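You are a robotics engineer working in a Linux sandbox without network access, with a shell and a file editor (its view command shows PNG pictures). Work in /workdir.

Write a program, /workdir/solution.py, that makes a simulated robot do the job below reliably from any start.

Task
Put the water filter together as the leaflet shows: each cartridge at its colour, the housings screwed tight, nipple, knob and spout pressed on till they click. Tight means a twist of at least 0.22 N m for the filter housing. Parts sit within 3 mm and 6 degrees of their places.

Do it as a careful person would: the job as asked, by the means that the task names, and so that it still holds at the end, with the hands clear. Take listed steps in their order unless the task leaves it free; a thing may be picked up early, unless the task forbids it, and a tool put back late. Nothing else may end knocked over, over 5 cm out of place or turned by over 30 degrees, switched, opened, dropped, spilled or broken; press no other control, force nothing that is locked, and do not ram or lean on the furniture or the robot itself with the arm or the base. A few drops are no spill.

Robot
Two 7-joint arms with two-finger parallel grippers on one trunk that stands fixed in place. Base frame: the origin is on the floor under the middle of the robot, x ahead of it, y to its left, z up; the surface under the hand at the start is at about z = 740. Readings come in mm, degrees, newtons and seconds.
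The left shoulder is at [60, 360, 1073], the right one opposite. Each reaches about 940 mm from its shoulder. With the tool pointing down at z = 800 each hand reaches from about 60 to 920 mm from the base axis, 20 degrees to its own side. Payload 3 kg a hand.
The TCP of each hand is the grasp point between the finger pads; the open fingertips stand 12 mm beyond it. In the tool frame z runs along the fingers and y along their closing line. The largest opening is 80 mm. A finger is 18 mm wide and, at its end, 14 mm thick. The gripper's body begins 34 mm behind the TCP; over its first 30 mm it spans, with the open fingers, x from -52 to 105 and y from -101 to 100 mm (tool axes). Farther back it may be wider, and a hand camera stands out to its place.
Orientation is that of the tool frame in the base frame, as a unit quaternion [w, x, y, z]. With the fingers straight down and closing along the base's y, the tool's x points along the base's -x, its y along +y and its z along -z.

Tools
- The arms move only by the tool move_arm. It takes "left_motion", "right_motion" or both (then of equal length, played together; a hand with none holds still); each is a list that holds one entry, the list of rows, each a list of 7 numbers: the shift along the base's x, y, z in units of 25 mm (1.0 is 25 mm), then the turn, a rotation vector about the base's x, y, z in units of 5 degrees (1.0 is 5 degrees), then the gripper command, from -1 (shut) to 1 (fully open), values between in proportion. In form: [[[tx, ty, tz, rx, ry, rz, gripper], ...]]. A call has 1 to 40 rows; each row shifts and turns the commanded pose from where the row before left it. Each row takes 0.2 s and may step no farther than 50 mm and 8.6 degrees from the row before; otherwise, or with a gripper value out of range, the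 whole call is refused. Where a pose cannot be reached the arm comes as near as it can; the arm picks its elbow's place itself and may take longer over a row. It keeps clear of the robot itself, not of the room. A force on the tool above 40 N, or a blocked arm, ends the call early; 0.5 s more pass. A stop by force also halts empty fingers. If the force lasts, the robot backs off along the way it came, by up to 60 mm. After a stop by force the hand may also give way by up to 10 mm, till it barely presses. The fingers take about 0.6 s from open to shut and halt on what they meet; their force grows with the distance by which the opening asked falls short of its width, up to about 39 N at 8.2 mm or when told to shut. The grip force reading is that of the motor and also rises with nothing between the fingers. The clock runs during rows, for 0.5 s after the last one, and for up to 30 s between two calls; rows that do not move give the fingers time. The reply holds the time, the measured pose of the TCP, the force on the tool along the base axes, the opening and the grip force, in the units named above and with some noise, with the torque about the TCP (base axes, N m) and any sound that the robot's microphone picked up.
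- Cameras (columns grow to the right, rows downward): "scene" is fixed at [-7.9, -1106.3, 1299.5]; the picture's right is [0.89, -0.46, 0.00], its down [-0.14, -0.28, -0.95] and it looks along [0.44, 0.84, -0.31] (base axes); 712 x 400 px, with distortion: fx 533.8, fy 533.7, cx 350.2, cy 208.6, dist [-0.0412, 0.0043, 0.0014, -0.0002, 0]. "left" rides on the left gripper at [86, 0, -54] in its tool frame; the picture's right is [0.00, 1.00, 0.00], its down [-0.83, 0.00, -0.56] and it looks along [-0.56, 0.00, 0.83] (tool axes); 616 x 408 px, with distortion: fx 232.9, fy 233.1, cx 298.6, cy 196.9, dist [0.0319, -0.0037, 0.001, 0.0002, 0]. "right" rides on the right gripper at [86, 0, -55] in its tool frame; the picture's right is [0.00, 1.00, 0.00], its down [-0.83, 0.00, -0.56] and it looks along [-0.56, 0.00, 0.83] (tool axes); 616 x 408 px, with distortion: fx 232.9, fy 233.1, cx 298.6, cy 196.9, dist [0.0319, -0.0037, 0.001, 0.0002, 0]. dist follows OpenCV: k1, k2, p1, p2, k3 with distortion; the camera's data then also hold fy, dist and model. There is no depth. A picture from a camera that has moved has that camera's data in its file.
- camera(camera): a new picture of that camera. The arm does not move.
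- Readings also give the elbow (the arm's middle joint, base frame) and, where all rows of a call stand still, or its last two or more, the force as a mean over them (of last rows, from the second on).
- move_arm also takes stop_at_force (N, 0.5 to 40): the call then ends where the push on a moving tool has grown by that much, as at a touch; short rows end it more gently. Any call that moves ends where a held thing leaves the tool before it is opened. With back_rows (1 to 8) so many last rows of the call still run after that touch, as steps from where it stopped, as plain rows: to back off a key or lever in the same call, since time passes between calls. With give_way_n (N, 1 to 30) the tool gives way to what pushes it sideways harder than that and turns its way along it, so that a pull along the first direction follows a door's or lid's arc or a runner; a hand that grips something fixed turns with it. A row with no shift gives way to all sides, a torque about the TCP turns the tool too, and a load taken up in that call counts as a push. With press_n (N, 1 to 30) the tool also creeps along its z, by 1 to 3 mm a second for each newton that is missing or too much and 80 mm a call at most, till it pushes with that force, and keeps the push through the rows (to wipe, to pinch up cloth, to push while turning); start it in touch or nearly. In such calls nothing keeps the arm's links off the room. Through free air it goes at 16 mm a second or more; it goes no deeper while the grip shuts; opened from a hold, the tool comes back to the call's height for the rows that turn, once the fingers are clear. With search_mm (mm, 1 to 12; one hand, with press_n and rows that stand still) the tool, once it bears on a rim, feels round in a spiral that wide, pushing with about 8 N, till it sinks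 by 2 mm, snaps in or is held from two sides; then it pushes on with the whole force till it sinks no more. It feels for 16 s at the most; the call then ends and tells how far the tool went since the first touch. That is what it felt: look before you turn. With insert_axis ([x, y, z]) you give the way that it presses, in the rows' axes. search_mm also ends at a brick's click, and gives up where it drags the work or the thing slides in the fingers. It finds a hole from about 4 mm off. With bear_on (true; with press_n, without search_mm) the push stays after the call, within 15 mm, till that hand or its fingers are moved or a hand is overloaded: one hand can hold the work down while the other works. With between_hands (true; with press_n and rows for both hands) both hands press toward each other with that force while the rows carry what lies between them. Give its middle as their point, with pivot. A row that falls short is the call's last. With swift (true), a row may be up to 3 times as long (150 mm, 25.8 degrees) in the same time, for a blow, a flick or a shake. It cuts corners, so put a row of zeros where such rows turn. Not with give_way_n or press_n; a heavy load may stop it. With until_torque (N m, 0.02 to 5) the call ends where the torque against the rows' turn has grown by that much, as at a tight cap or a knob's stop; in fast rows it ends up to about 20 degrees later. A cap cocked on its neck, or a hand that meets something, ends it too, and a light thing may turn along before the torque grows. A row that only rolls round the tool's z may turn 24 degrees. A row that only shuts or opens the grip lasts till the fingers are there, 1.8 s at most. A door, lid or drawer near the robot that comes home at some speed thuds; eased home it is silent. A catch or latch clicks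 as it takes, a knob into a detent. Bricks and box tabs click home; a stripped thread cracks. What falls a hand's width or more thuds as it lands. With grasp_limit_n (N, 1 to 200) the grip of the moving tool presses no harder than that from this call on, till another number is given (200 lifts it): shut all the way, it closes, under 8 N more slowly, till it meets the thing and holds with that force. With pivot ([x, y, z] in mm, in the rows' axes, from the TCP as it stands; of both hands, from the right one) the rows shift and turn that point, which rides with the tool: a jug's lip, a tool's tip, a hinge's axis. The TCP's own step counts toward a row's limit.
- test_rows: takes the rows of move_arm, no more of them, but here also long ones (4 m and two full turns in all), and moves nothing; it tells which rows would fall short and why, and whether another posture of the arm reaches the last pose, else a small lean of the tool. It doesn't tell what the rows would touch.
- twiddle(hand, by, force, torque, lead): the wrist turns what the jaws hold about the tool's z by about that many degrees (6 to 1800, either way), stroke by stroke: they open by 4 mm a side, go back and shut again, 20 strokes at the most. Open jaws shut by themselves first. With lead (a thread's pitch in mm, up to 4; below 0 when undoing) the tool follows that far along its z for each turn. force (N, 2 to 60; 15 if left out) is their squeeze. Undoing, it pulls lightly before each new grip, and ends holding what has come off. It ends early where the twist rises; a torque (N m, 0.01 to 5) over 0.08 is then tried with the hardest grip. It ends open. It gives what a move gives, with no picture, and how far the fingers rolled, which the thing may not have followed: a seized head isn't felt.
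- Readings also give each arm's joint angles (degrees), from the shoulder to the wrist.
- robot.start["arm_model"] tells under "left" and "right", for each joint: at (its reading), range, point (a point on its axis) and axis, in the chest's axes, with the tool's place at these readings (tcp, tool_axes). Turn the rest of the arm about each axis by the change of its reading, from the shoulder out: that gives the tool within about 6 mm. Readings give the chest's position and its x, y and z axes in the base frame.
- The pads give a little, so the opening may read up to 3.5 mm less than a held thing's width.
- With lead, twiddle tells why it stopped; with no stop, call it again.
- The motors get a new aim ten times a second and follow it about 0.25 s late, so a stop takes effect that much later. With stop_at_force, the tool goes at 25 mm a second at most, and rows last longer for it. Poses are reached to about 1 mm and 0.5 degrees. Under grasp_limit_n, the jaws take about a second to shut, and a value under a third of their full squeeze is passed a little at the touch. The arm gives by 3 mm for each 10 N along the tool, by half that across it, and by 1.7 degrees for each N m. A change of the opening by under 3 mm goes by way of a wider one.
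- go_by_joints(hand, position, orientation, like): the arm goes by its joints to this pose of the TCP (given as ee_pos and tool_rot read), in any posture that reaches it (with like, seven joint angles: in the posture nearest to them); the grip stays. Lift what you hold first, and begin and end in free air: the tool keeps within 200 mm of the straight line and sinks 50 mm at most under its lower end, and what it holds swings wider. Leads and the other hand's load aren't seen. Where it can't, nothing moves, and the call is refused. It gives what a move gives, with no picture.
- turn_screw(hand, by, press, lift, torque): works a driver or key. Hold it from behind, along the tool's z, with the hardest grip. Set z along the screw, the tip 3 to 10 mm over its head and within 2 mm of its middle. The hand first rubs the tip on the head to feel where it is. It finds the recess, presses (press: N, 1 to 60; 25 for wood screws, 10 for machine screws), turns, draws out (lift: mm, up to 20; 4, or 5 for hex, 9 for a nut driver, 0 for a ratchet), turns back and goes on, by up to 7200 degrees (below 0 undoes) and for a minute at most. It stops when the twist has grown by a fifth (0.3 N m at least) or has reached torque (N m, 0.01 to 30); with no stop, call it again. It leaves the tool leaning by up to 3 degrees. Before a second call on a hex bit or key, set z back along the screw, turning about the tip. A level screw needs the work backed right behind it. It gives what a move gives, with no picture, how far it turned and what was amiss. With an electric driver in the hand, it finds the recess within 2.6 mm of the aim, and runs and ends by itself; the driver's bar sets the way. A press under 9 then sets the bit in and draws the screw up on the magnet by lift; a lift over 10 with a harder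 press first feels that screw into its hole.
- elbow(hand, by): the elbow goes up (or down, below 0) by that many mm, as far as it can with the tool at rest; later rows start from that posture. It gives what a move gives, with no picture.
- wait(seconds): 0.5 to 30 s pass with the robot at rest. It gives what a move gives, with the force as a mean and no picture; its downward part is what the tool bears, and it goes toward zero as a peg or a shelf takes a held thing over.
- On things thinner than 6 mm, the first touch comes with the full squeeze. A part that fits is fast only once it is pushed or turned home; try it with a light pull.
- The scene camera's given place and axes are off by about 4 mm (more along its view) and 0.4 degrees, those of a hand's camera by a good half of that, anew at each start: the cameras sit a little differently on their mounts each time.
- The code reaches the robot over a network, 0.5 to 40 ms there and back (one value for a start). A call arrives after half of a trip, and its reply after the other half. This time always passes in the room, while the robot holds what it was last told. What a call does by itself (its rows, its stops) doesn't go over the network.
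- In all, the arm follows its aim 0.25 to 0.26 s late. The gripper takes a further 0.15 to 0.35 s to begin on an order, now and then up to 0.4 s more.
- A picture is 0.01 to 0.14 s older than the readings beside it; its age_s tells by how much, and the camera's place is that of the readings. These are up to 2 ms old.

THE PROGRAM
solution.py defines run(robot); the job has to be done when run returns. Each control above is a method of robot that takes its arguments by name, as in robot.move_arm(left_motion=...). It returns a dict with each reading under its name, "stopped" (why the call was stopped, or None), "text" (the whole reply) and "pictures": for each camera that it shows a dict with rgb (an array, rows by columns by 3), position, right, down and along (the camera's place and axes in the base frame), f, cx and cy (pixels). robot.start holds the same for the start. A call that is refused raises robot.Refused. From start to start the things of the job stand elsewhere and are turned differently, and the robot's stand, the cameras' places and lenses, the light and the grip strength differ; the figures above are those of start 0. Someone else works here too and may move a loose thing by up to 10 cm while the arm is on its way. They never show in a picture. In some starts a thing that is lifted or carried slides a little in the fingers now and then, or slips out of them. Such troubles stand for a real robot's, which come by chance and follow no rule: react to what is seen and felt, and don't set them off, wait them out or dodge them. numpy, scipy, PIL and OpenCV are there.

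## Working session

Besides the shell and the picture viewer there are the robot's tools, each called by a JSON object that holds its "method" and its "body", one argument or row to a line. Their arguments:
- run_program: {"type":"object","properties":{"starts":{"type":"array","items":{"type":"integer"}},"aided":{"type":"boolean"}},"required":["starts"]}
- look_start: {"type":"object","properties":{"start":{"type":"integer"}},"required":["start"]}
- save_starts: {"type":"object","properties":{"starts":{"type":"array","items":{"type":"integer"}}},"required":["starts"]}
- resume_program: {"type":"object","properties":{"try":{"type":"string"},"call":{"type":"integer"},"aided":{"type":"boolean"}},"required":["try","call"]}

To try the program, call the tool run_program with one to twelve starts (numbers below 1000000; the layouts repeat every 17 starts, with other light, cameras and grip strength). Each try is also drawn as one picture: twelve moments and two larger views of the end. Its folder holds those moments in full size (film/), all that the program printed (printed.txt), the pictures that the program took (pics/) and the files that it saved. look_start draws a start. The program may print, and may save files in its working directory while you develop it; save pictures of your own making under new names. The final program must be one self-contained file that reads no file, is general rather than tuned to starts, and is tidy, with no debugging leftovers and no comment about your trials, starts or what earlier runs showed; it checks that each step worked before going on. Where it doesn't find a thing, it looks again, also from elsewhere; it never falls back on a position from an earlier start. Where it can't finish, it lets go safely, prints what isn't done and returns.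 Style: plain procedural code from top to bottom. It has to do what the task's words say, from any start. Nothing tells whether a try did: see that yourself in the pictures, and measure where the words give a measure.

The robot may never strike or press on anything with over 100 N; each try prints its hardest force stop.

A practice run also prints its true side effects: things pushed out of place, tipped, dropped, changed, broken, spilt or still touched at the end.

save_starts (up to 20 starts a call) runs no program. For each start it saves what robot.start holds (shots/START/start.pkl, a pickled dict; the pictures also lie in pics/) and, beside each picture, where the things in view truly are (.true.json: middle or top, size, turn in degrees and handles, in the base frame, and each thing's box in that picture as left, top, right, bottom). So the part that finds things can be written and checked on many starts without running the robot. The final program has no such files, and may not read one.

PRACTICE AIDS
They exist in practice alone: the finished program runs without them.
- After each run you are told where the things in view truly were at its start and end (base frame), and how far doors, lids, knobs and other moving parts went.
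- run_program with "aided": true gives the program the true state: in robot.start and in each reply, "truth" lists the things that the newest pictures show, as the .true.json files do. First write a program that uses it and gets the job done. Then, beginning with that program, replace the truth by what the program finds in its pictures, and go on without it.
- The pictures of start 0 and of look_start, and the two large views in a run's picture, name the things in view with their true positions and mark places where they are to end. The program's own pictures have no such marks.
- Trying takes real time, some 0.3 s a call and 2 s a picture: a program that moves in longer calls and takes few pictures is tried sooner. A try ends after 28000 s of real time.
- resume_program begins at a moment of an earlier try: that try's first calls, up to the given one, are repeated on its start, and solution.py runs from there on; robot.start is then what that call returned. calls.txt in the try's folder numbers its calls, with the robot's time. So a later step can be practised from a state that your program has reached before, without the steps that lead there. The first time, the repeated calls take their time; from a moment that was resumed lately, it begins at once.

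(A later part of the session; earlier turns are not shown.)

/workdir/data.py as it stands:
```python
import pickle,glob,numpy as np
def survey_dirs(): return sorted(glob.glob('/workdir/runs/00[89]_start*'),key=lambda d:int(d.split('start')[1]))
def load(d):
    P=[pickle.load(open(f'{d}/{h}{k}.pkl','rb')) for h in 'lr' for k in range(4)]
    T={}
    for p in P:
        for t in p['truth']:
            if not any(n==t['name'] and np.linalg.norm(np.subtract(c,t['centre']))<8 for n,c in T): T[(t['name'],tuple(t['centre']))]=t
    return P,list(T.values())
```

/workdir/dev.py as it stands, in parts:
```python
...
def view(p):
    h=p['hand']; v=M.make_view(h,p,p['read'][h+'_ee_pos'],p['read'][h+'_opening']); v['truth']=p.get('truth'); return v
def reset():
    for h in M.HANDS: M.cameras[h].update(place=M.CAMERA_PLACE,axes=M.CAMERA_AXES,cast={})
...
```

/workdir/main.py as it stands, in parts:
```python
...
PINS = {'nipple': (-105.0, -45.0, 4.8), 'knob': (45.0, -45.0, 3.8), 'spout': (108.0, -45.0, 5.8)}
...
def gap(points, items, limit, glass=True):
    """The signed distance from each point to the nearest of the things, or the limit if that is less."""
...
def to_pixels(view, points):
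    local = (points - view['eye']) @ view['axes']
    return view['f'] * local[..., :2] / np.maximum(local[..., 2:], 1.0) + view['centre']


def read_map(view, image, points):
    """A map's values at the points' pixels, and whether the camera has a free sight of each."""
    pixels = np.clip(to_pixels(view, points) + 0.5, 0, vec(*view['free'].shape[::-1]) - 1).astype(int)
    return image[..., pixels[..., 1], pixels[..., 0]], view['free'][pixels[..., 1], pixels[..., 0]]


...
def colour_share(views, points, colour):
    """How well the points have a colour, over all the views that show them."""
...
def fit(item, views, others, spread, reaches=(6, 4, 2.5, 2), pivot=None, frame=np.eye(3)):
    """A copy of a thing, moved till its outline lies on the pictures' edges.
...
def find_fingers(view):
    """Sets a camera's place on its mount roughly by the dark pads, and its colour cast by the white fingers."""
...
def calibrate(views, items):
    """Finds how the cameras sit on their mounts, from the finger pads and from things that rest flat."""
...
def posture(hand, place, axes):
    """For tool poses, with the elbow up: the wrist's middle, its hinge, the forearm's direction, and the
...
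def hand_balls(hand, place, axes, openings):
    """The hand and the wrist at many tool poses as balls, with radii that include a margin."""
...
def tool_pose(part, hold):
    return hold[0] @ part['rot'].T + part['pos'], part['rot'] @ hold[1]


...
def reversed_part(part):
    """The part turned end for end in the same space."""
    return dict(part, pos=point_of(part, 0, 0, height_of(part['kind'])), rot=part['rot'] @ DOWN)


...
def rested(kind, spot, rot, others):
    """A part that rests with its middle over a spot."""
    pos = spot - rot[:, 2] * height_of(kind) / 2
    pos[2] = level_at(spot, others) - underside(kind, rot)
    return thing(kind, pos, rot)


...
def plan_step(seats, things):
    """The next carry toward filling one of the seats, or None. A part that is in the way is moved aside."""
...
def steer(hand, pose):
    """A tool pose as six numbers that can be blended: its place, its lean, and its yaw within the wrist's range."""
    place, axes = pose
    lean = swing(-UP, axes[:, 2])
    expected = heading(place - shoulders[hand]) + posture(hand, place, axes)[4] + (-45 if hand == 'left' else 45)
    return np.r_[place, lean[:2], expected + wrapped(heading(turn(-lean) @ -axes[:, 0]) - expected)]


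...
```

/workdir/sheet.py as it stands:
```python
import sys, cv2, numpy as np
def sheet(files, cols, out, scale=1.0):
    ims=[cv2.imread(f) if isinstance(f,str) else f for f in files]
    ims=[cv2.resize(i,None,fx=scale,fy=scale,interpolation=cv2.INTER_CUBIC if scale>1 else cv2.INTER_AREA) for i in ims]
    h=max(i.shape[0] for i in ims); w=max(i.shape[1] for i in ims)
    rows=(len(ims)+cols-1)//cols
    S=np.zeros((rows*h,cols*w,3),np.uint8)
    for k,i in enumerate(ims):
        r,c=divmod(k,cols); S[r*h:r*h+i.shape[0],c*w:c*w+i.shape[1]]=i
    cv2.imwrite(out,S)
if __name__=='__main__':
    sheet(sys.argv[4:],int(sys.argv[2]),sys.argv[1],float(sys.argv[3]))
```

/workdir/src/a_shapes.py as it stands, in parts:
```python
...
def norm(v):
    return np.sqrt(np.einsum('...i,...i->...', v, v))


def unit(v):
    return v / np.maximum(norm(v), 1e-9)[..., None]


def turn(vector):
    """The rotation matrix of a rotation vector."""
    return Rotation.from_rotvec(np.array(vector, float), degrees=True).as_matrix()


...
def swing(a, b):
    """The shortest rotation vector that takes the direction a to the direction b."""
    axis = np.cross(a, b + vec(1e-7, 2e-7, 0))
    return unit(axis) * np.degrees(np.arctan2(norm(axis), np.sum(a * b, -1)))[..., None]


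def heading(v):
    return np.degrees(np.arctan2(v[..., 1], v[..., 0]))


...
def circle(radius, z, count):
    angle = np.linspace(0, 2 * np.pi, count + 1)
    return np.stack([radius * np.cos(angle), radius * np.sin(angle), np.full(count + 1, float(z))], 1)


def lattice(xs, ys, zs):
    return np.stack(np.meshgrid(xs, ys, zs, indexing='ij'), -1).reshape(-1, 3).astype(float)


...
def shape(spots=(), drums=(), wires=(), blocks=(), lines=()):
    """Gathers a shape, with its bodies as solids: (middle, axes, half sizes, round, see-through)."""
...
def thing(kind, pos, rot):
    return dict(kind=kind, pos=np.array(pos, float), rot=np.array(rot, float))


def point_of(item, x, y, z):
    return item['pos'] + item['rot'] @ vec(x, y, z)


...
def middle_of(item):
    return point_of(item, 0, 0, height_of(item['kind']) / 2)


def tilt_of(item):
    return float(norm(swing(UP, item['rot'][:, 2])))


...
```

```bash
cd /workdir; export OMP_NUM_THREADS=1; cat > t10.py <<'E'
from dev import *
def steps(base):
    def seat(k,x,y,z): return dict(M.thing(k,M.point_of(base,x,y,M.DECK+z),base['rot']),seat=(x,y,z))
    return [[seat('ring',*b,0) for b in M.BOSSES],[seat(k,*b,14) for k,b in zip(M.CARTRIDGES,M.BOSSES)],[seat('housing',*b,5) for b in M.BOSSES]]+[[seat(k,x,y,0)] for k,(x,y,_) in M.PINS.items()]
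def d(h,pose):
    s=M.steer(h,pose); w,_,_,b,t=M.posture(h,*pose)
    return f"{np.round(s[:3]).astype(int).tolist()} lean{np.hypot(*s[3:5]):.0f} yaw{s[5]:.0f}"
for s in map(int,sys.argv[1].split(',')):
    things=pickle.load(open(f'v/known{s}.pkl','rb')); base=things[0]; line=f'{s}: base {base["pos"][:2].round()} {M.heading(base["rot"][:,0]):.0f} '; T=0
    for seats in steps(base):
        for _ in range(8):
            if not seats: break
            t0=time.time(); p=M.plan_step(seats,things); dt=time.time()-t0; T+=dt
            if p is None: line+=f'\n   NO PLAN {seats[0]["kind"]} {dt:.0f}s\n'; break
            a,b=M.tool_pose(p['part'],p['hold']),M.tool_pose(p['goal'],p['hold'])
            if 'seat' in p['goal'] and p['cost']<6 and len(sys.argv)<3: line+=f"{p['part']['kind'][:2]}{p['hand'][0].upper()}{p['cost']:.0f} "
            else: line+=f"\n   {p['part']['kind'][:7]} {p['hand'][0]} c{p['cost']:.1f} {dt:.0f}s t{M.tilt_of(p['part']):.0f} h{p['hold'][0][2]:.0f} {d(p['hand'],a)} -> {d(p['hand'],b)} t{M.tilt_of(p['goal']):.0f} {'seat' if 'seat' in p['goal'] else ''} "
            things=[t for t in things if t is not p['loose']]; g=p['goal']
            if 'seat' in g: seats=[x for x in seats if x['seat']!=g['seat']]
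            else:
                ax=g['rot'][:,2]; tgt=M.UP if ax[2]>.7 else M.unit(ax*[1,1,0]); g=M.rested(g['kind'],M.middle_of(g),M.turn(M.swing(ax,tgt))@g['rot'],things)
            things.append(g)
    print(line,f'{T:.0f}s',flush=True)
E
python3 t10.py 6 v > /tmp/a.txt 2>&1 & python3 t10.py 1 v > /tmp/b.txt 2>&1; wait; cat /tmp/a.txt /tmp/b.txt
```

```text
6: base [662.  81.] 80 
   ring l c3.6 1s t0 h10 [527, 539, 767] lean0 yaw-91 -> [622, 0, 782] lean0 yaw-94 t0 seat 
   ring l c3.7 0s t0 h10 [512, 363, 767] lean0 yaw-91 -> [637, 86, 782] lean0 yaw-94 t0 seat 
   ring l c6.0 0s t0 h13 [519, 451, 769] lean0 yaw-33 -> [652, 171, 785] lean0 yaw-54 t0 seat 
   sedimen r c0.0 5s t0 h86 [488, 160, 826] lean0 yaw84 -> [622, 0, 872] lean0 yaw86 t0 seat 
   carbon  l c0.0 3s t0 h86 [684, 553, 834] lean0 yaw-64 -> [637, 86, 872] lean0 yaw-64 t0 seat 
   ceramic l c0.0 1s t0 h86 [615, 446, 834] lean0 yaw-58 -> [652, 171, 872] lean0 yaw-54 t0 seat 
   housing r c1.1 4s t0 h117 [532, -401, 857] lean0 yaw57 -> [622, 0, 894] lean0 yaw56 t0 seat 
   housing r c1.1 2s t0 h117 [683, -248, 864] lean0 yaw64 -> [637, 86, 894] lean0 yaw66 t0 seat 
   housing r c7.1 18s t0 h117 [693, -127, 865] lean0 yaw79 -> [515, 225, 857] lean0 yaw80 t0  
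   housing l c1.1 1s t0 h117 [515, 225, 857] lean0 yaw-67 -> [652, 171, 894] lean0 yaw-64 t0 seat 
   nipple r c6.3 2s t0 h17 [479, -88, 765] lean15 yaw110 -> [688, -30, 789] lean15 yaw116 t0 seat 
   knob l c10.4 2s t0 h15 [467, -256, 763] lean15 yaw-88 -> [714, 118, 787] lean15 yaw-204 t0 seat 
   spout r c9.0 2s t1 h153 [572, -295, 901] lean29 yaw181 -> [724, 180, 925] lean30 yaw-10 t0 seat  42s
1: base [660.  45.] 0 
   ring l c3.9 1s t0 h10 [620, 496, 767] lean0 yaw-86 -> [573, 70, 782] lean0 yaw-82 t0 seat 
   ring l c6.0 0s t0 h13 [605, 410, 769] lean0 yaw-36 -> [747, 70, 785] lean0 yaw-42 t0 seat 
   ring l c6.0 0s t0 h13 [590, 323, 769] lean0 yaw-32 -> [660, 70, 785] lean0 yaw-32 t0 seat 
   ceramic l c0.0 5s t0 h86 [722, 431, 834] lean0 yaw-54 -> [747, 70, 872] lean0 yaw-52 t0 seat 
   sedimen l c0.0 4s t0 h86 [677, 325, 834] lean0 yaw-65 -> [573, 70, 872] lean0 yaw-62 t0 seat 
   carbon  l c12.2 2s t90 h88 [794, 558, 759] lean45 yaw-106 -> [660, 72, 874] lean45 yaw-91 t0 seat 
   housing r c1.1 3s t0 h117 [753, -319, 865] lean0 yaw42 -> [660, 70, 894] lean0 yaw38 t0 seat 
   housing r c1.2 2s t0 h117 [716, -207, 864] lean0 yaw19 -> [573, 70, 894] lean0 yaw28 t0 seat 
   NO PLAN housing 4s

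   nipple r c6.8 2s t0 h17 [627, -113, 765] lean15 yaw56 -> [555, 0, 789] lean15 yaw28 t0 seat 
   knob r c18.9 2s t90 h19 [542, -123, 758] lean45 yaw-0 -> [708, -3, 791] lean45 yaw128 t0 seat 
   spout r c10.2 2s t1 h151 [646, -304, 899] lean15 yaw82 -> [768, 0, 923] lean15 yaw180 t0 seat  26s
```

```bash
cd /workdir; export OMP_NUM_THREADS=1; sed -i "s/p\['cost'\]<6 and/p['cost']<7 and M.norm(M.swing(-M.UP,b[1][:,2]))<5 and/" t10.py; python3 t10.py 2,3,4,5,7,8,9 > /tmp/a.txt 2>&1 & python3 t10.py 10,11,12,13,14,15,16 > /tmp/b.txt 2>&1; wait; cat /tmp/a.txt /tmp/b.txt
```

```text
2: base [697.  86.] 141 riL3 riL4 riL4 ceL0 
   carbon  l c8.7 4s t90 h86 [724, 643, 757] lean45 yaw97 -> [681, 67, 873] lean45 yaw-146 t0 seat 
   sedimen l c13.7 17s t90 h86 [721, 257, 758] lean15 yaw-81 -> [635, -45, 826] lean75 yaw-160 t0  seL0 hoR1 hoR1 
   housing r c9.1 12s t0 h117 [823, -131, 865] lean15 yaw61 -> [635, -45, 857] lean15 yaw60 t0  hoL2 
   nipple l c18.5 1s t0 h19 [598, -130, 767] lean45 yaw107 -> [807, 57, 791] lean45 yaw84 t0 seat 
   knob l c5.4 2s t0 h15 [536, -164, 755] lean15 yaw-153 -> [690, 150, 788] lean15 yaw-116 t0 seat 
   spout r c2.8 2s t1 h151 [671, -294, 899] lean14 yaw180 -> [641, 189, 924] lean15 yaw51 t0 seat  53s
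3: base [508. 113.] 170 riL4 riR5 riL5 caL0 seL0 ceL0 hoR1 hoR1 
   housing r c15.6 16s t90 h117 [795, -513, 768] lean18 yaw136 -> [560, -195, 865] lean75 yaw150 t0  hoL1 
   nipple l c5.9 2s t0 h17 [471, -178, 765] lean30 yaw-155 -> [619, 139, 789] lean30 yaw-114 t0 seat 
   knob l c5.5 2s t0 h15 [519, -296, 763] lean15 yaw-85 -> [472, 166, 787] lean15 yaw-94 t0 seat spR1  40s
4: base [650. 161.] -85 riL4 riL4 riL5 ceL0 caL0 seL0 hoR1 
   housing r c12.7 17s t90 h117 [677, -475, 768] lean30 yaw78 -> [530, -105, 865] lean60 yaw80 t0  hoL1 
   housing r c14.6 17s t90 h117 [780, -226, 768] lean18 yaw10 -> [530, -105, 865] lean75 yaw-10 t0  hoL1 
   nipple r c8.6 2s t0 h17 [661, -33, 757] lean15 yaw91 -> [597, 262, 789] lean15 yaw7 t0 seat 
   knob l c6.0 2s t0 h15 [596, -173, 763] lean15 yaw-52 -> [609, 113, 787] lean15 yaw-3 t0 seat spR1  55s
5: base [539. -12.] -96 riR3 riL5 riL6 caL0 seL0 ceL0 hoR1 hoR1 
   housing r c12.8 15s t90 h117 [671, -576, 768] lean30 yaw92 -> [680, -345, 865] lean60 yaw100 t0  hoR1 
   nipple r c8.7 2s t0 h17 [571, -287, 765] lean30 yaw78 -> [504, 97, 788] lean30 yaw103 t0 seat 
   knob l c6.0 2s t0 h15 [455, -321, 763] lean15 yaw-52 -> [489, -52, 786] lean15 yaw-17 t0 seat spR2  39s
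7: base [571.  81.] -1 riL4 riL5 riL6 caL0 seL0 ceL0 hoR1 
   housing r c12.7 17s t90 h117 [711, -605, 768] lean30 yaw89 -> [680, -255, 865] lean60 yaw90 t0  hoR1 
   housing r c14.4 17s t90 h117 [693, -67, 767] lean15 yaw88 -> [650, -60, 857] lean75 yaw90 t0  hoL1 
   nipple r c7.2 2s t0 h17 [526, -235, 765] lean15 yaw82 -> [465, 38, 788] lean15 yaw77 t0 seat 
   knob r c8.3 2s t0 h15 [602, -279, 763] lean15 yaw209 -> [615, 35, 786] lean15 yaw97 t0 seat 
   spout r c8.5 2s t1 h151 [551, -385, 899] lean1 yaw82 -> [678, 34, 922] lean0 yaw179 t0 seat  59s
8: base [637.  44.] 88 riR3 riL4 riL4 ceL0 caL0 
   sedimen l c13.9 4s t90 h90 [536, 218, 761] lean45 yaw80 -> [604, -41, 876] lean45 yaw-9 t0 seat hoR1 hoR1 
   housing r c14.2 16s t90 h117 [746, -235, 768] lean15 yaw-0 -> [485, -180, 865] lean75 yaw-10 t0  hoR1 
   nipple r c8.5 2s t0 h17 [563, -209, 765] lean15 yaw195 -> [678, -62, 788] lean15 yaw131 t0 seat 
   knob l c10.0 2s t0 h15 [488, -260, 763] lean0 yaw-109 -> [683, 88, 786] lean0 yaw-179 t0 seat 
   spout r c3.2 2s t2 h151 [520, -346, 899] lean15 yaw179 -> [685, 151, 922] lean15 yaw-2 t0 seat  46s
9: base [476. -63.] 100 riL4 riR4 riL6 seL0 ceL0 
   carbon  l c11.6 2s t90 h90 [649, 428, 762] lean45 yaw-89 -> [455, -66, 877] lean45 yaw-166 t0 seat hoR1 hoR1 hoR1 
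   nipple r c6.6 2s t0 h17 [466, -275, 765] lean15 yaw116 -> [538, -159, 789] lean15 yaw134 t0 seat 
   knob l c7.9 2s t0 h15 [441, -385, 763] lean30 yaw-19 -> [512, -11, 787] lean30 yaw-156 t0 seat 
   spout r c3.8 2s t2 h151 [519, -444, 901] lean15 yaw184 -> [502, 51, 923] lean15 yaw10 t0 seat  26s
10: base [652.   1.] -168 riL4 riL4 riL7 ceL0 caL0 seL0 hoR1 hoR1 hoR2 
   nipple r c17.8 1s t0 h21 [697, -284, 769] lean45 yaw108 -> [742, 70, 793] lean45 yaw136 t0 seat 
   knob l c7.1 2s t0 h15 [580, -316, 763] lean30 yaw-26 -> [599, 36, 787] lean30 yaw-84 t0 seat spR2  20s
11: base [683.  58.] -22 riL5 riL5 riL7 caL0 seL0 ceL0 hoR1 hoR2 
   housing r c9.1 12s t0 h117 [841, -229, 865] lean15 yaw60 -> [620, -45, 857] lean15 yaw60 t0  hoL2 
   nipple r c6.5 2s t0 h17 [613, -128, 765] lean15 yaw64 -> [569, 55, 789] lean15 yaw9 t0 seat 
   knob l c10.7 2s t0 h20 [631, -250, 768] lean30 yaw-63 -> [706, -2, 792] lean30 yaw39 t0 seat 
   spout r c9.3 2s t1 h151 [670, -295, 899] lean1 yaw90 -> [767, -24, 923] lean0 yaw158 t0 seat  32s
12: base [573.  69.] -4 riL4 riL4 riL7 ceL0 caL0 
   sedimen l c15.8 46s t110 h86 [645, 207, 762] lean5 yaw-92 -> [560, -176, 765] lean15 yaw-90 t90  
   sedimen r c8.9 3s t90 h86 [560, -177, 765] lean45 yaw90 -> [488, 99, 872] lean45 yaw80 t0 seat hoR1 hoR1 hoR1 
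   nipple r c7.1 2s t0 h17 [536, -74, 757] lean15 yaw96 -> [466, 31, 789] lean15 yaw30 t0 seat 
   knob r c5.7 2s t21 h15 [446, -178, 759] lean9 yaw166 -> [615, 21, 787] lean30 yaw100 t0 seat 
   spout r c8.5 2s t1 h151 [542, -342, 899] lean1 yaw80 -> [678, 17, 923] lean0 yaw176 t0 seat  76s
13: base [518.   1.] 93 riL4 riL6 riR6 ceL0 seR0 caL0 hoR1 hoR1 
   housing r c12.8 14s t90 h117 [684, -594, 768] lean45 yaw-78 -> [710, -315, 865] lean45 yaw40 t0  hoR1 
   nipple r c7.4 3s t0 h17 [500, -170, 757] lean15 yaw96 -> [569, -101, 789] lean15 yaw130 t0 seat 
   knob l c8.7 2s t21 h21 [449, -378, 763] lean33 yaw-60 -> [562, 49, 793] lean15 yaw-160 t0 seat spR2  39s
14: base [574. 111.] -109 riL4 riL4 
   carbon  l c0.0 15s t0 h86 [599, 542, 834] lean0 yaw-42 -> [650, 285, 826] lean0 yaw-40 t0  riL4 caL0 ceL0 
   sedimen l c9.4 2s t90 h86 [724, 286, 757] lean45 yaw102 -> [626, 185, 872] lean45 yaw-59 t0 seat hoR1 hoR1 
   housing r c7.1 15s t0 h117 [742, -203, 864] lean0 yaw85 -> [650, -60, 857] lean0 yaw90 t0  hoL1 
   nipple l c7.7 2s t0 h17 [524, -110, 765] lean15 yaw24 -> [566, 225, 789] lean15 yaw-79 t0 seat 
   knob r c10.4 2s t0 h20 [637, -262, 768] lean30 yaw167 -> [514, 83, 792] lean30 yaw1 t0 seat spR1  57s
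15: base [717.  43.] -99 riL4 riL5 riL5 seL0 caL0 ceL1 hoR1 
   housing r c7.1 14s t0 h117 [796, -184, 865] lean0 yaw76 -> [590, 150, 857] lean0 yaw80 t0  hoL1 
   housing r c7.1 14s t0 h117 [791, -389, 865] lean0 yaw39 -> [590, 0, 857] lean0 yaw40 t0  hoL1 
   nipple l c7.0 2s t0 h19 [596, -115, 760] lean15 yaw-27 -> [688, 154, 792] lean15 yaw-68 t0 seat 
   knob l c5.9 2s t23 h15 [552, -221, 759] lean9 yaw-174 -> [666, 5, 787] lean15 yaw-18 t0 seat spR2  49s
16: base [682.  89.] -171 riL4 riL6 
   ceramic l c0.0 13s t0 h86 [681, 480, 834] lean0 yaw-44 -> [815, 315, 826] lean0 yaw-40 t0  riL4 ceL0 caL0 seL0 hoR1 hoR1 
   housing r c7.5 13s t0 h117 [754, -261, 864] lean0 yaw39 -> [590, 195, 857] lean0 yaw40 t0  hoL1 
   nipple l c9.0 2s t0 h17 [624, -58, 765] lean15 yaw-227 -> [779, 149, 789] lean15 yaw-137 t0 seat 
   knob l c5.9 2s t0 h15 [542, -131, 755] lean15 yaw-6 -> [631, 126, 787] lean15 yaw-67 t0 seat spR1  47s
```

```bash
cd /workdir; export OMP_NUM_THREADS=1; cat > top.py <<'E'
from dev import *
def top(things,hands=(),s=1.0):
    im=np.full((int(800*s),int(1600*s),3),255,np.uint8)
    px=lambda p:(int((800-p[1])*s),int((1100-p[0])*s))
    G=M.lattice(1100-np.arange(800*s)/s,800-np.arange(1600*s)/s,[0]).reshape(im.shape[0],im.shape[1],3)
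    for z,c in ((744,225),(752,200),(758,170),(780,140),(830,100),(915,40)):
        im[M.gap(G+[0,0,z],things,1)<0]=c
    for h,pose in hands:
        cs,rs=M.hand_balls(h,pose[0][None],pose[1][None],(60,))
        for c,r in zip(cs[0],rs): cv2.circle(im,px(c),int(r*s),(0,0,255),1)
    return im
if __name__=='__main__':
    th=pickle.load(open(f'v/known{sys.argv[1]}.pkl','rb'))
    for t in th: print(t['kind'],t['pos'],t['rot'][:,2])
    cv2.imwrite('v/top.png',top(th,s=.7))
E
python3 top.py 1
```

```text
base [660.23  45.17 739.8 ] [0. 0. 1.]
leaflet [1022.94  113.54  740.11] [ 0. -0.  1.]
board [689.73 394.63 739.24] [ 0. -0.  1.]
board [ 695.3  -231.53  739.67] [0. 0. 1.]
racks [689.03 394.64 739.23] [ 0. -0.  1.]
socket [ 694.66 -231.68  739.65] [0. 0. 1.]
ring [605.22 409.59 756.47] [-0. -0.  1.]
ring [620.16 496.26 756.3 ] [-0. -0.  1.]
ring [590.15 322.99 756.44] [ 0. -0.  1.]
housing [ 715.54 -206.54  747.21] [ 0. -0.  1.]
housing [ 752.93 -319.07  747.52] [0. 0. 1.]
housing [ 833.42 -116.4   767.72] [ 0.44  0.9  -0.  ]
ceramic cartridge [721.98 431.11 747.88] [-0.  0.  1.]
carbon cartridge [789.01 541.08 757.35] [ 0.27  0.96 -0.  ]
sediment cartridge [676.88 324.6  748.08] [ 0. -0.  1.]
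nipple [ 626.84 -113.21  747.85] [-0.  0.  1.]
spout [ 647.25 -305.91  747.85] [-0.01  0.01  1.  ]
knob [ 523.16 -123.22  754.12] [ 1. -0. -0.]
```

View /workdir/v/top.png

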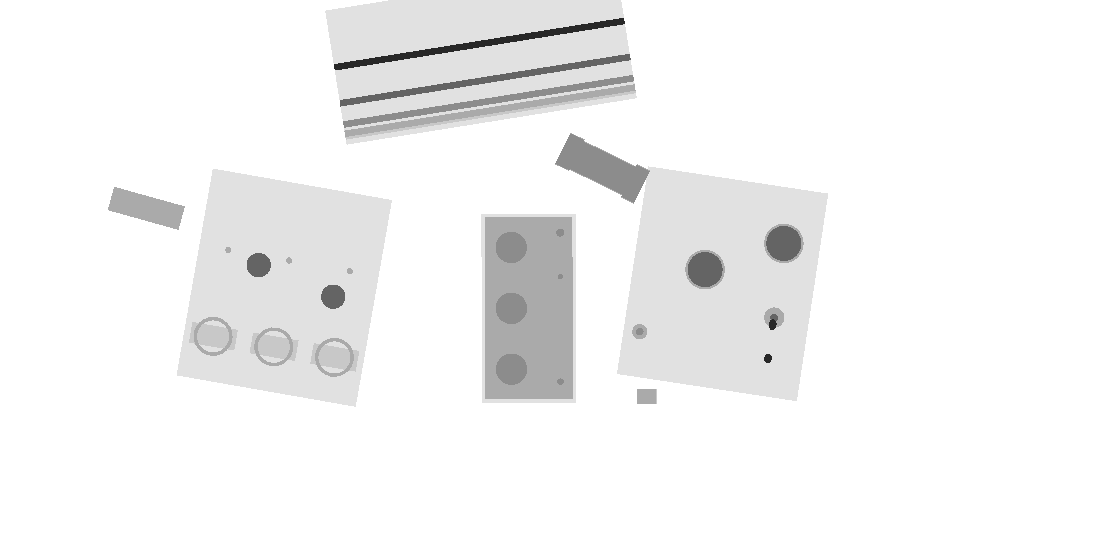

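```bash
cd /workdir; export OMP_NUM_THREADS=1; python3 - <<'E'
from dev import *
p=pickle.load(open('runs/012_start1/1.pkl','rb'))
print({k:v for k,v in p['read'].items() if k!='text' and not k.startswith('left')})
print([t for t in p['truth'] if 'knob' in t['name']])
for d in survey_dirs():
    s=int(d.split('start')[1]); P,T=load(d); K=pickle.load(open(f'v/known{s}.pkl','rb'))
    for t in T:
        if 'housing' in t['name'] and t['tilt']>10:
            k=min(K,key=lambda k:M.norm(M.middle_of(k)-t['centre'])); print(s,t['yaw'],t['tilt'],round(M.heading(k['rot'][:,2])),{a:b for a,b in t.items() if a not in('name','centre','yaw','tilt','box','size','foot_top_z')})
E
grep -h -o "STOP.*\|heard.*" runs/00[3-7]*/printed.txt | cut -c1-260 | sed 's/[0-9.]\+/N/g' | sort | uniq -c | sort -rn | head -20;  grep -h "twist\|rolled\|felt\|search" runs/00[3-7]*/printed.txt | cut -c1-420 | tail -8
```

```text
{'stopped': None, 'time': 10.0, 'right_ee_pos': [514.9, -120.9, 798.9], 'right_tool_rot': [0.001, 0.042, 0.999, 0.0], 'right_wrist_force': [-0.1, -0.7, 0.8], 'right_mean force': [0.01, 0.03, -0.62], 'right_moment': [0.03, 0.0, -0.03], 'right_opening': 80.3, 'right_grip_force': 0.2, 'right_joint angles': [16.4, 24.2, 10.0, 133.6, -10.6, 22.8, 40.2], 'right_elbow': [250.1, -290.6, 1326.0], "right joints allow a turn about the tool's z of": [130.0, -280.0], 'chest position': [0.2, -0.1, 1072.9], 'chest axes': [[1.0, 0.0, -0.0001], [0.0, 1.0, 0.0], [0.0001, 0.0, 1.0]]}
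[{'name': 'flow knob', 'centre': [535.0, -122.0, 754.0], 'size': [28.0, 28.0, 22.0], 'yaw': 85.0, 'tilt': 86, 'foot_top_z': [733.0, 774.0]}]
1 154.0 90 64 {}
3 -135.0 90 -45 {}
4 98.0 91 -172 {}
4 169.0 90 -102 {}
5 -88.0 90 -88 {}
7 -3.0 90 88 {}
7 -2.0 91 -91 {}
8 0.0 90 180 {}
13 -167.0 90 -78 {}
      5 STOP stops so far: N, the hardest at N N | stopped in row N (right hand): the force on the tool changed by as much as was asked; the commanded pose now lies on the row's line, as far along as the tool got
      3 STOP fingers rolled: N | strokes: N | stopped: the twist at the wrist rose to the torque asked for
      2 STOP stopped in row N (right hand): the force on the tool changed by as much as was asked; the commanded pose now lies on the row's line, as far along as the tool got
      1 STOP the right tool went since the first touch: [-N, N, N] | stops so far: N, the hardest at N N | stopped in row N (right hand): the force on the tool passed its limit at N N (the readings are from after the stop); the commanded pose is now the measur
      1 STOP the right tool went since the first touch: [-N, -N, -N] | heard: snap | stops so far: N, the hardest at N N | stopped in row N (right hand): it sank and bears again, or is held from two sides; the commanded pose is now the measured one
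      1 STOP the left tool went since the first touch: [-N, -N, -N] | stopped in row N (left hand): it sank and bears again, or is held from two sides; the commanded pose is now the measured one
      1 STOP stops so far: N, the hardest at N N | stopped in row N (right hand): the force on the tool passed its limit at N N (the readings are from after the stop); the commanded pose is now the measured one
t231.4 r p[482.3, -23.8, 898.1] yaw120.9 F[-0.2, 0.0, -0.1] M[0.0, 0.01, 0.0] o67.3 gf0.0 STOP fingers rolled: 709.0 | strokes: 7 | stopped: the twist at the wrist rose to the torque asked for
t243.7 r p[482.1, -24.0, 897.9] yaw119.7 F[-0.6, -0.3, 0.7] M[-0.01, -0.01, -0.01] o68.5 gf0.0 STOP fingers rolled: 0.0 | strokes: 2 | stopped: the twist at the wrist rose to the torque asked for
t256.2 r p[481.9, -24.1, 897.9] yaw119.2 F[0.6, 0.9, 0.1] M[-0.01, 0.02, 0.0] o68.5 gf0.0 STOP fingers rolled: 0.0 | strokes: 2 | stopped: the twist at the wrist rose to the torque asked for
```

```bash
cd /workdir; export OMP_NUM_THREADS=1; cat > t11.py <<'E'
from dev import *
ims=[]
for d in survey_dirs():
    s=int(d.split('start')[1]); K=pickle.load(open(f'v/known{s}.pkl','rb'))
    L=[k for k in K if k['kind']=='housing' and M.tilt_of(k)>30]
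    if not L: continue
    reset(); P,T=load(d); V=[view(p) for p in P]
    for h in M.HANDS: M.find_fingers([v for v in V if v['hand']==h][0])
    M.calibrate(V,[])
    for k in L:
        r=M.reversed_part(k); o=[]
        for it in (k,r):
            f=M.fit(it,V,[x for x in K if x is not k],M.RESTING,(2,2))
            pts=np.vstack([M.circle(rr,z,6)[:-1] for rr in (5,14) for z in (124,)])
            o+=[f['match'],M.colour_share(V,pts@it['rot'].T+it['pos'],'blue').mean()]
        print(s,np.round(o,2))
        vs=sorted([v for v in V if M.read_map(v,v['free'],M.middle_of(k))[1]],key=lambda v:M.norm(v['eye']-M.middle_of(k)))[:2]
        for v in vs:
            u=M.to_pixels(v,M.middle_of(k)).astype(int); im=np.clip(v['image'],0,255).astype(np.uint8)[...,::-1].copy()
            cv2.circle(im,tuple(M.to_pixels(v,M.point_of(k,0,0,150)).astype(int).tolist()),2,(0,255,0),-1)
            im=cv2.copyMakeBorder(im,60,60,60,60,0)[u[1]:u[1]+120,u[0]:u[0]+120]; ims.append(im[::-1,::-1])
sheet(ims,6,'v/x.png',2)
E
python3 t11.py
```

```text
1 [0.65 0.75 0.57 0.63]
3 [0.72 0.69 0.57 0.65]
4 [0.74 0.89 0.62 0.86]
4 [0.64 0.83 0.74 0.6 ]
5 [0.68 0.82 0.58 0.61]
7 [0.69 0.85 0.58 0.64]
7 [0.7  0.77 0.59 0.64]
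8 [0.56 0.84 0.66 0.77]
13 [0.72 0.79 0.61 0.58]
```

View /workdir/v/x.png

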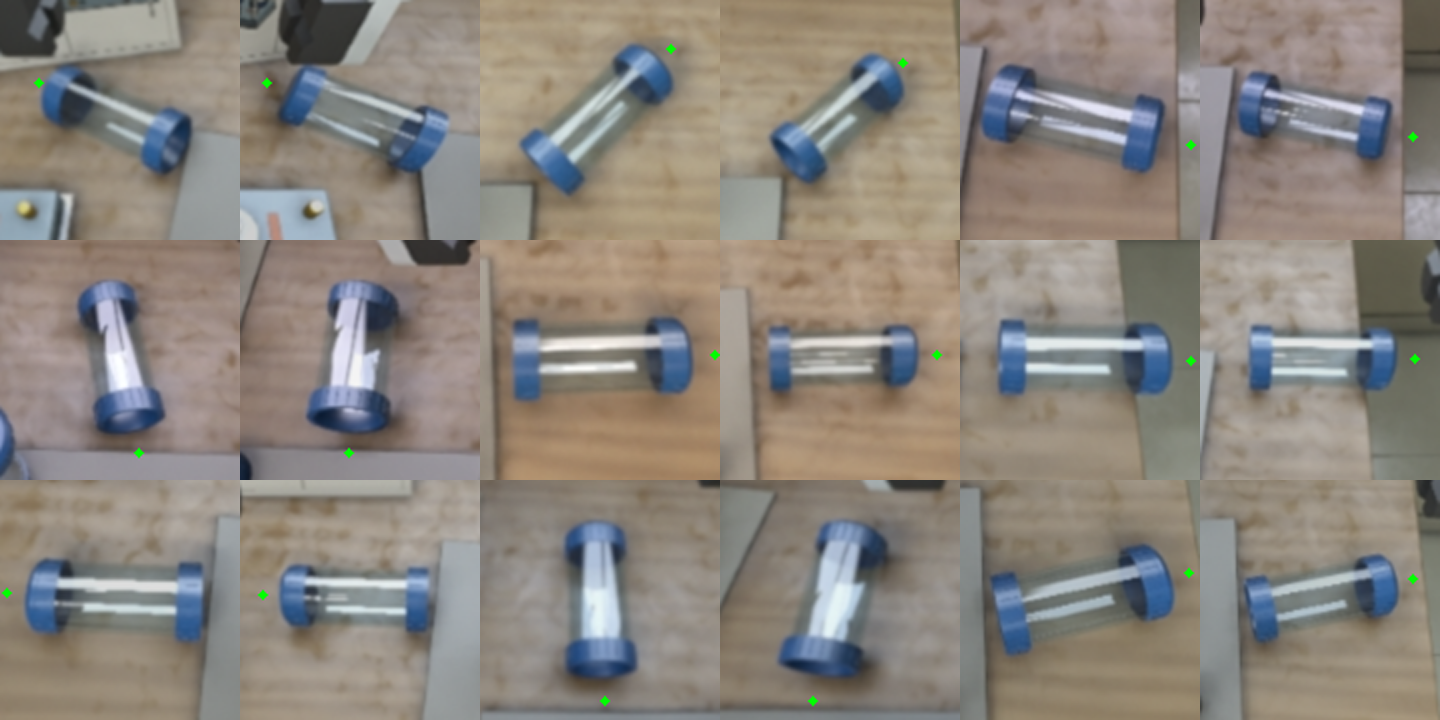

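```bash
cd /workdir; export OMP_NUM_THREADS=1; cat > t12.py <<'E'
from dev import *
K=pickle.load(open('v/known1.pkl','rb')); k=K[-1]; ims=[]
for i in range(1,5):
    p=pickle.load(open(f'runs/012_start1/{i}.pkl','rb')); v=view(p)
    if i==1: M.find_fingers(v); M.calibrate([v],[])
    f=M.fit(k,[v],K,M.RESTING,(10,6,3,2))
    if (v['eye']-f['pos'])@f['rot'][:,2]<0: f=M.reversed_part(f)
    o=[]
    for r in (0.5,2,3.5,5,6.5,8,9.5):
        pts=M.circle(r,22,16)[:-1]@f['rot'].T+f['pos']; L=M.read_map(v,v['measures']['light'],pts)[0]; o.append(f'{L.mean():.2f}±{L.std():.2f}')
    print(i,f"{f['match']:.2f}",M.unit(v['eye']-f['pos'])@f['rot'][:,2],M.norm(v['eye']-f['pos']).round(),o)
    u=M.to_pixels(v,M.middle_of(k)).astype(int); im=np.clip(v['image']*2,0,255).astype(np.uint8)[...,::-1].copy()
    ims.append(cv2.copyMakeBorder(im,45,45,45,45,0)[u[1]:u[1]+90,u[0]:u[0]+90][::-1,::-1])
sheet(ims,4,'v/x.png',3)
E
python3 t12.py
```

```text
1 0.72 0.7651021685299353 155.0 ['-1.31±0.00', '-1.31±0.01', '-1.32±0.03', '-1.32±0.04', '-1.33±0.05', '-1.35±0.07', '-1.36±0.08']
2 0.66 0.6196046208870152 159.0 ['-1.34±0.01', '-1.33±0.03', '-1.33±0.04', '-1.33±0.05', '-1.33±0.06', '-1.34±0.07', '-1.35±0.09']
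3 0.90 0.7544375558135671 155.0 ['-0.60±0.05', '-0.70±0.17', '-1.00±0.43', '-1.11±0.28', '-1.10±0.09', '-1.12±0.13', '-1.13±0.14']
4 0.89 0.606551271343068 160.0 ['-0.26±0.09', '-0.40±0.22', '-0.72±0.39', '-0.99±0.26', '-1.14±0.10', '-1.15±0.12', '-1.12±0.10']
```

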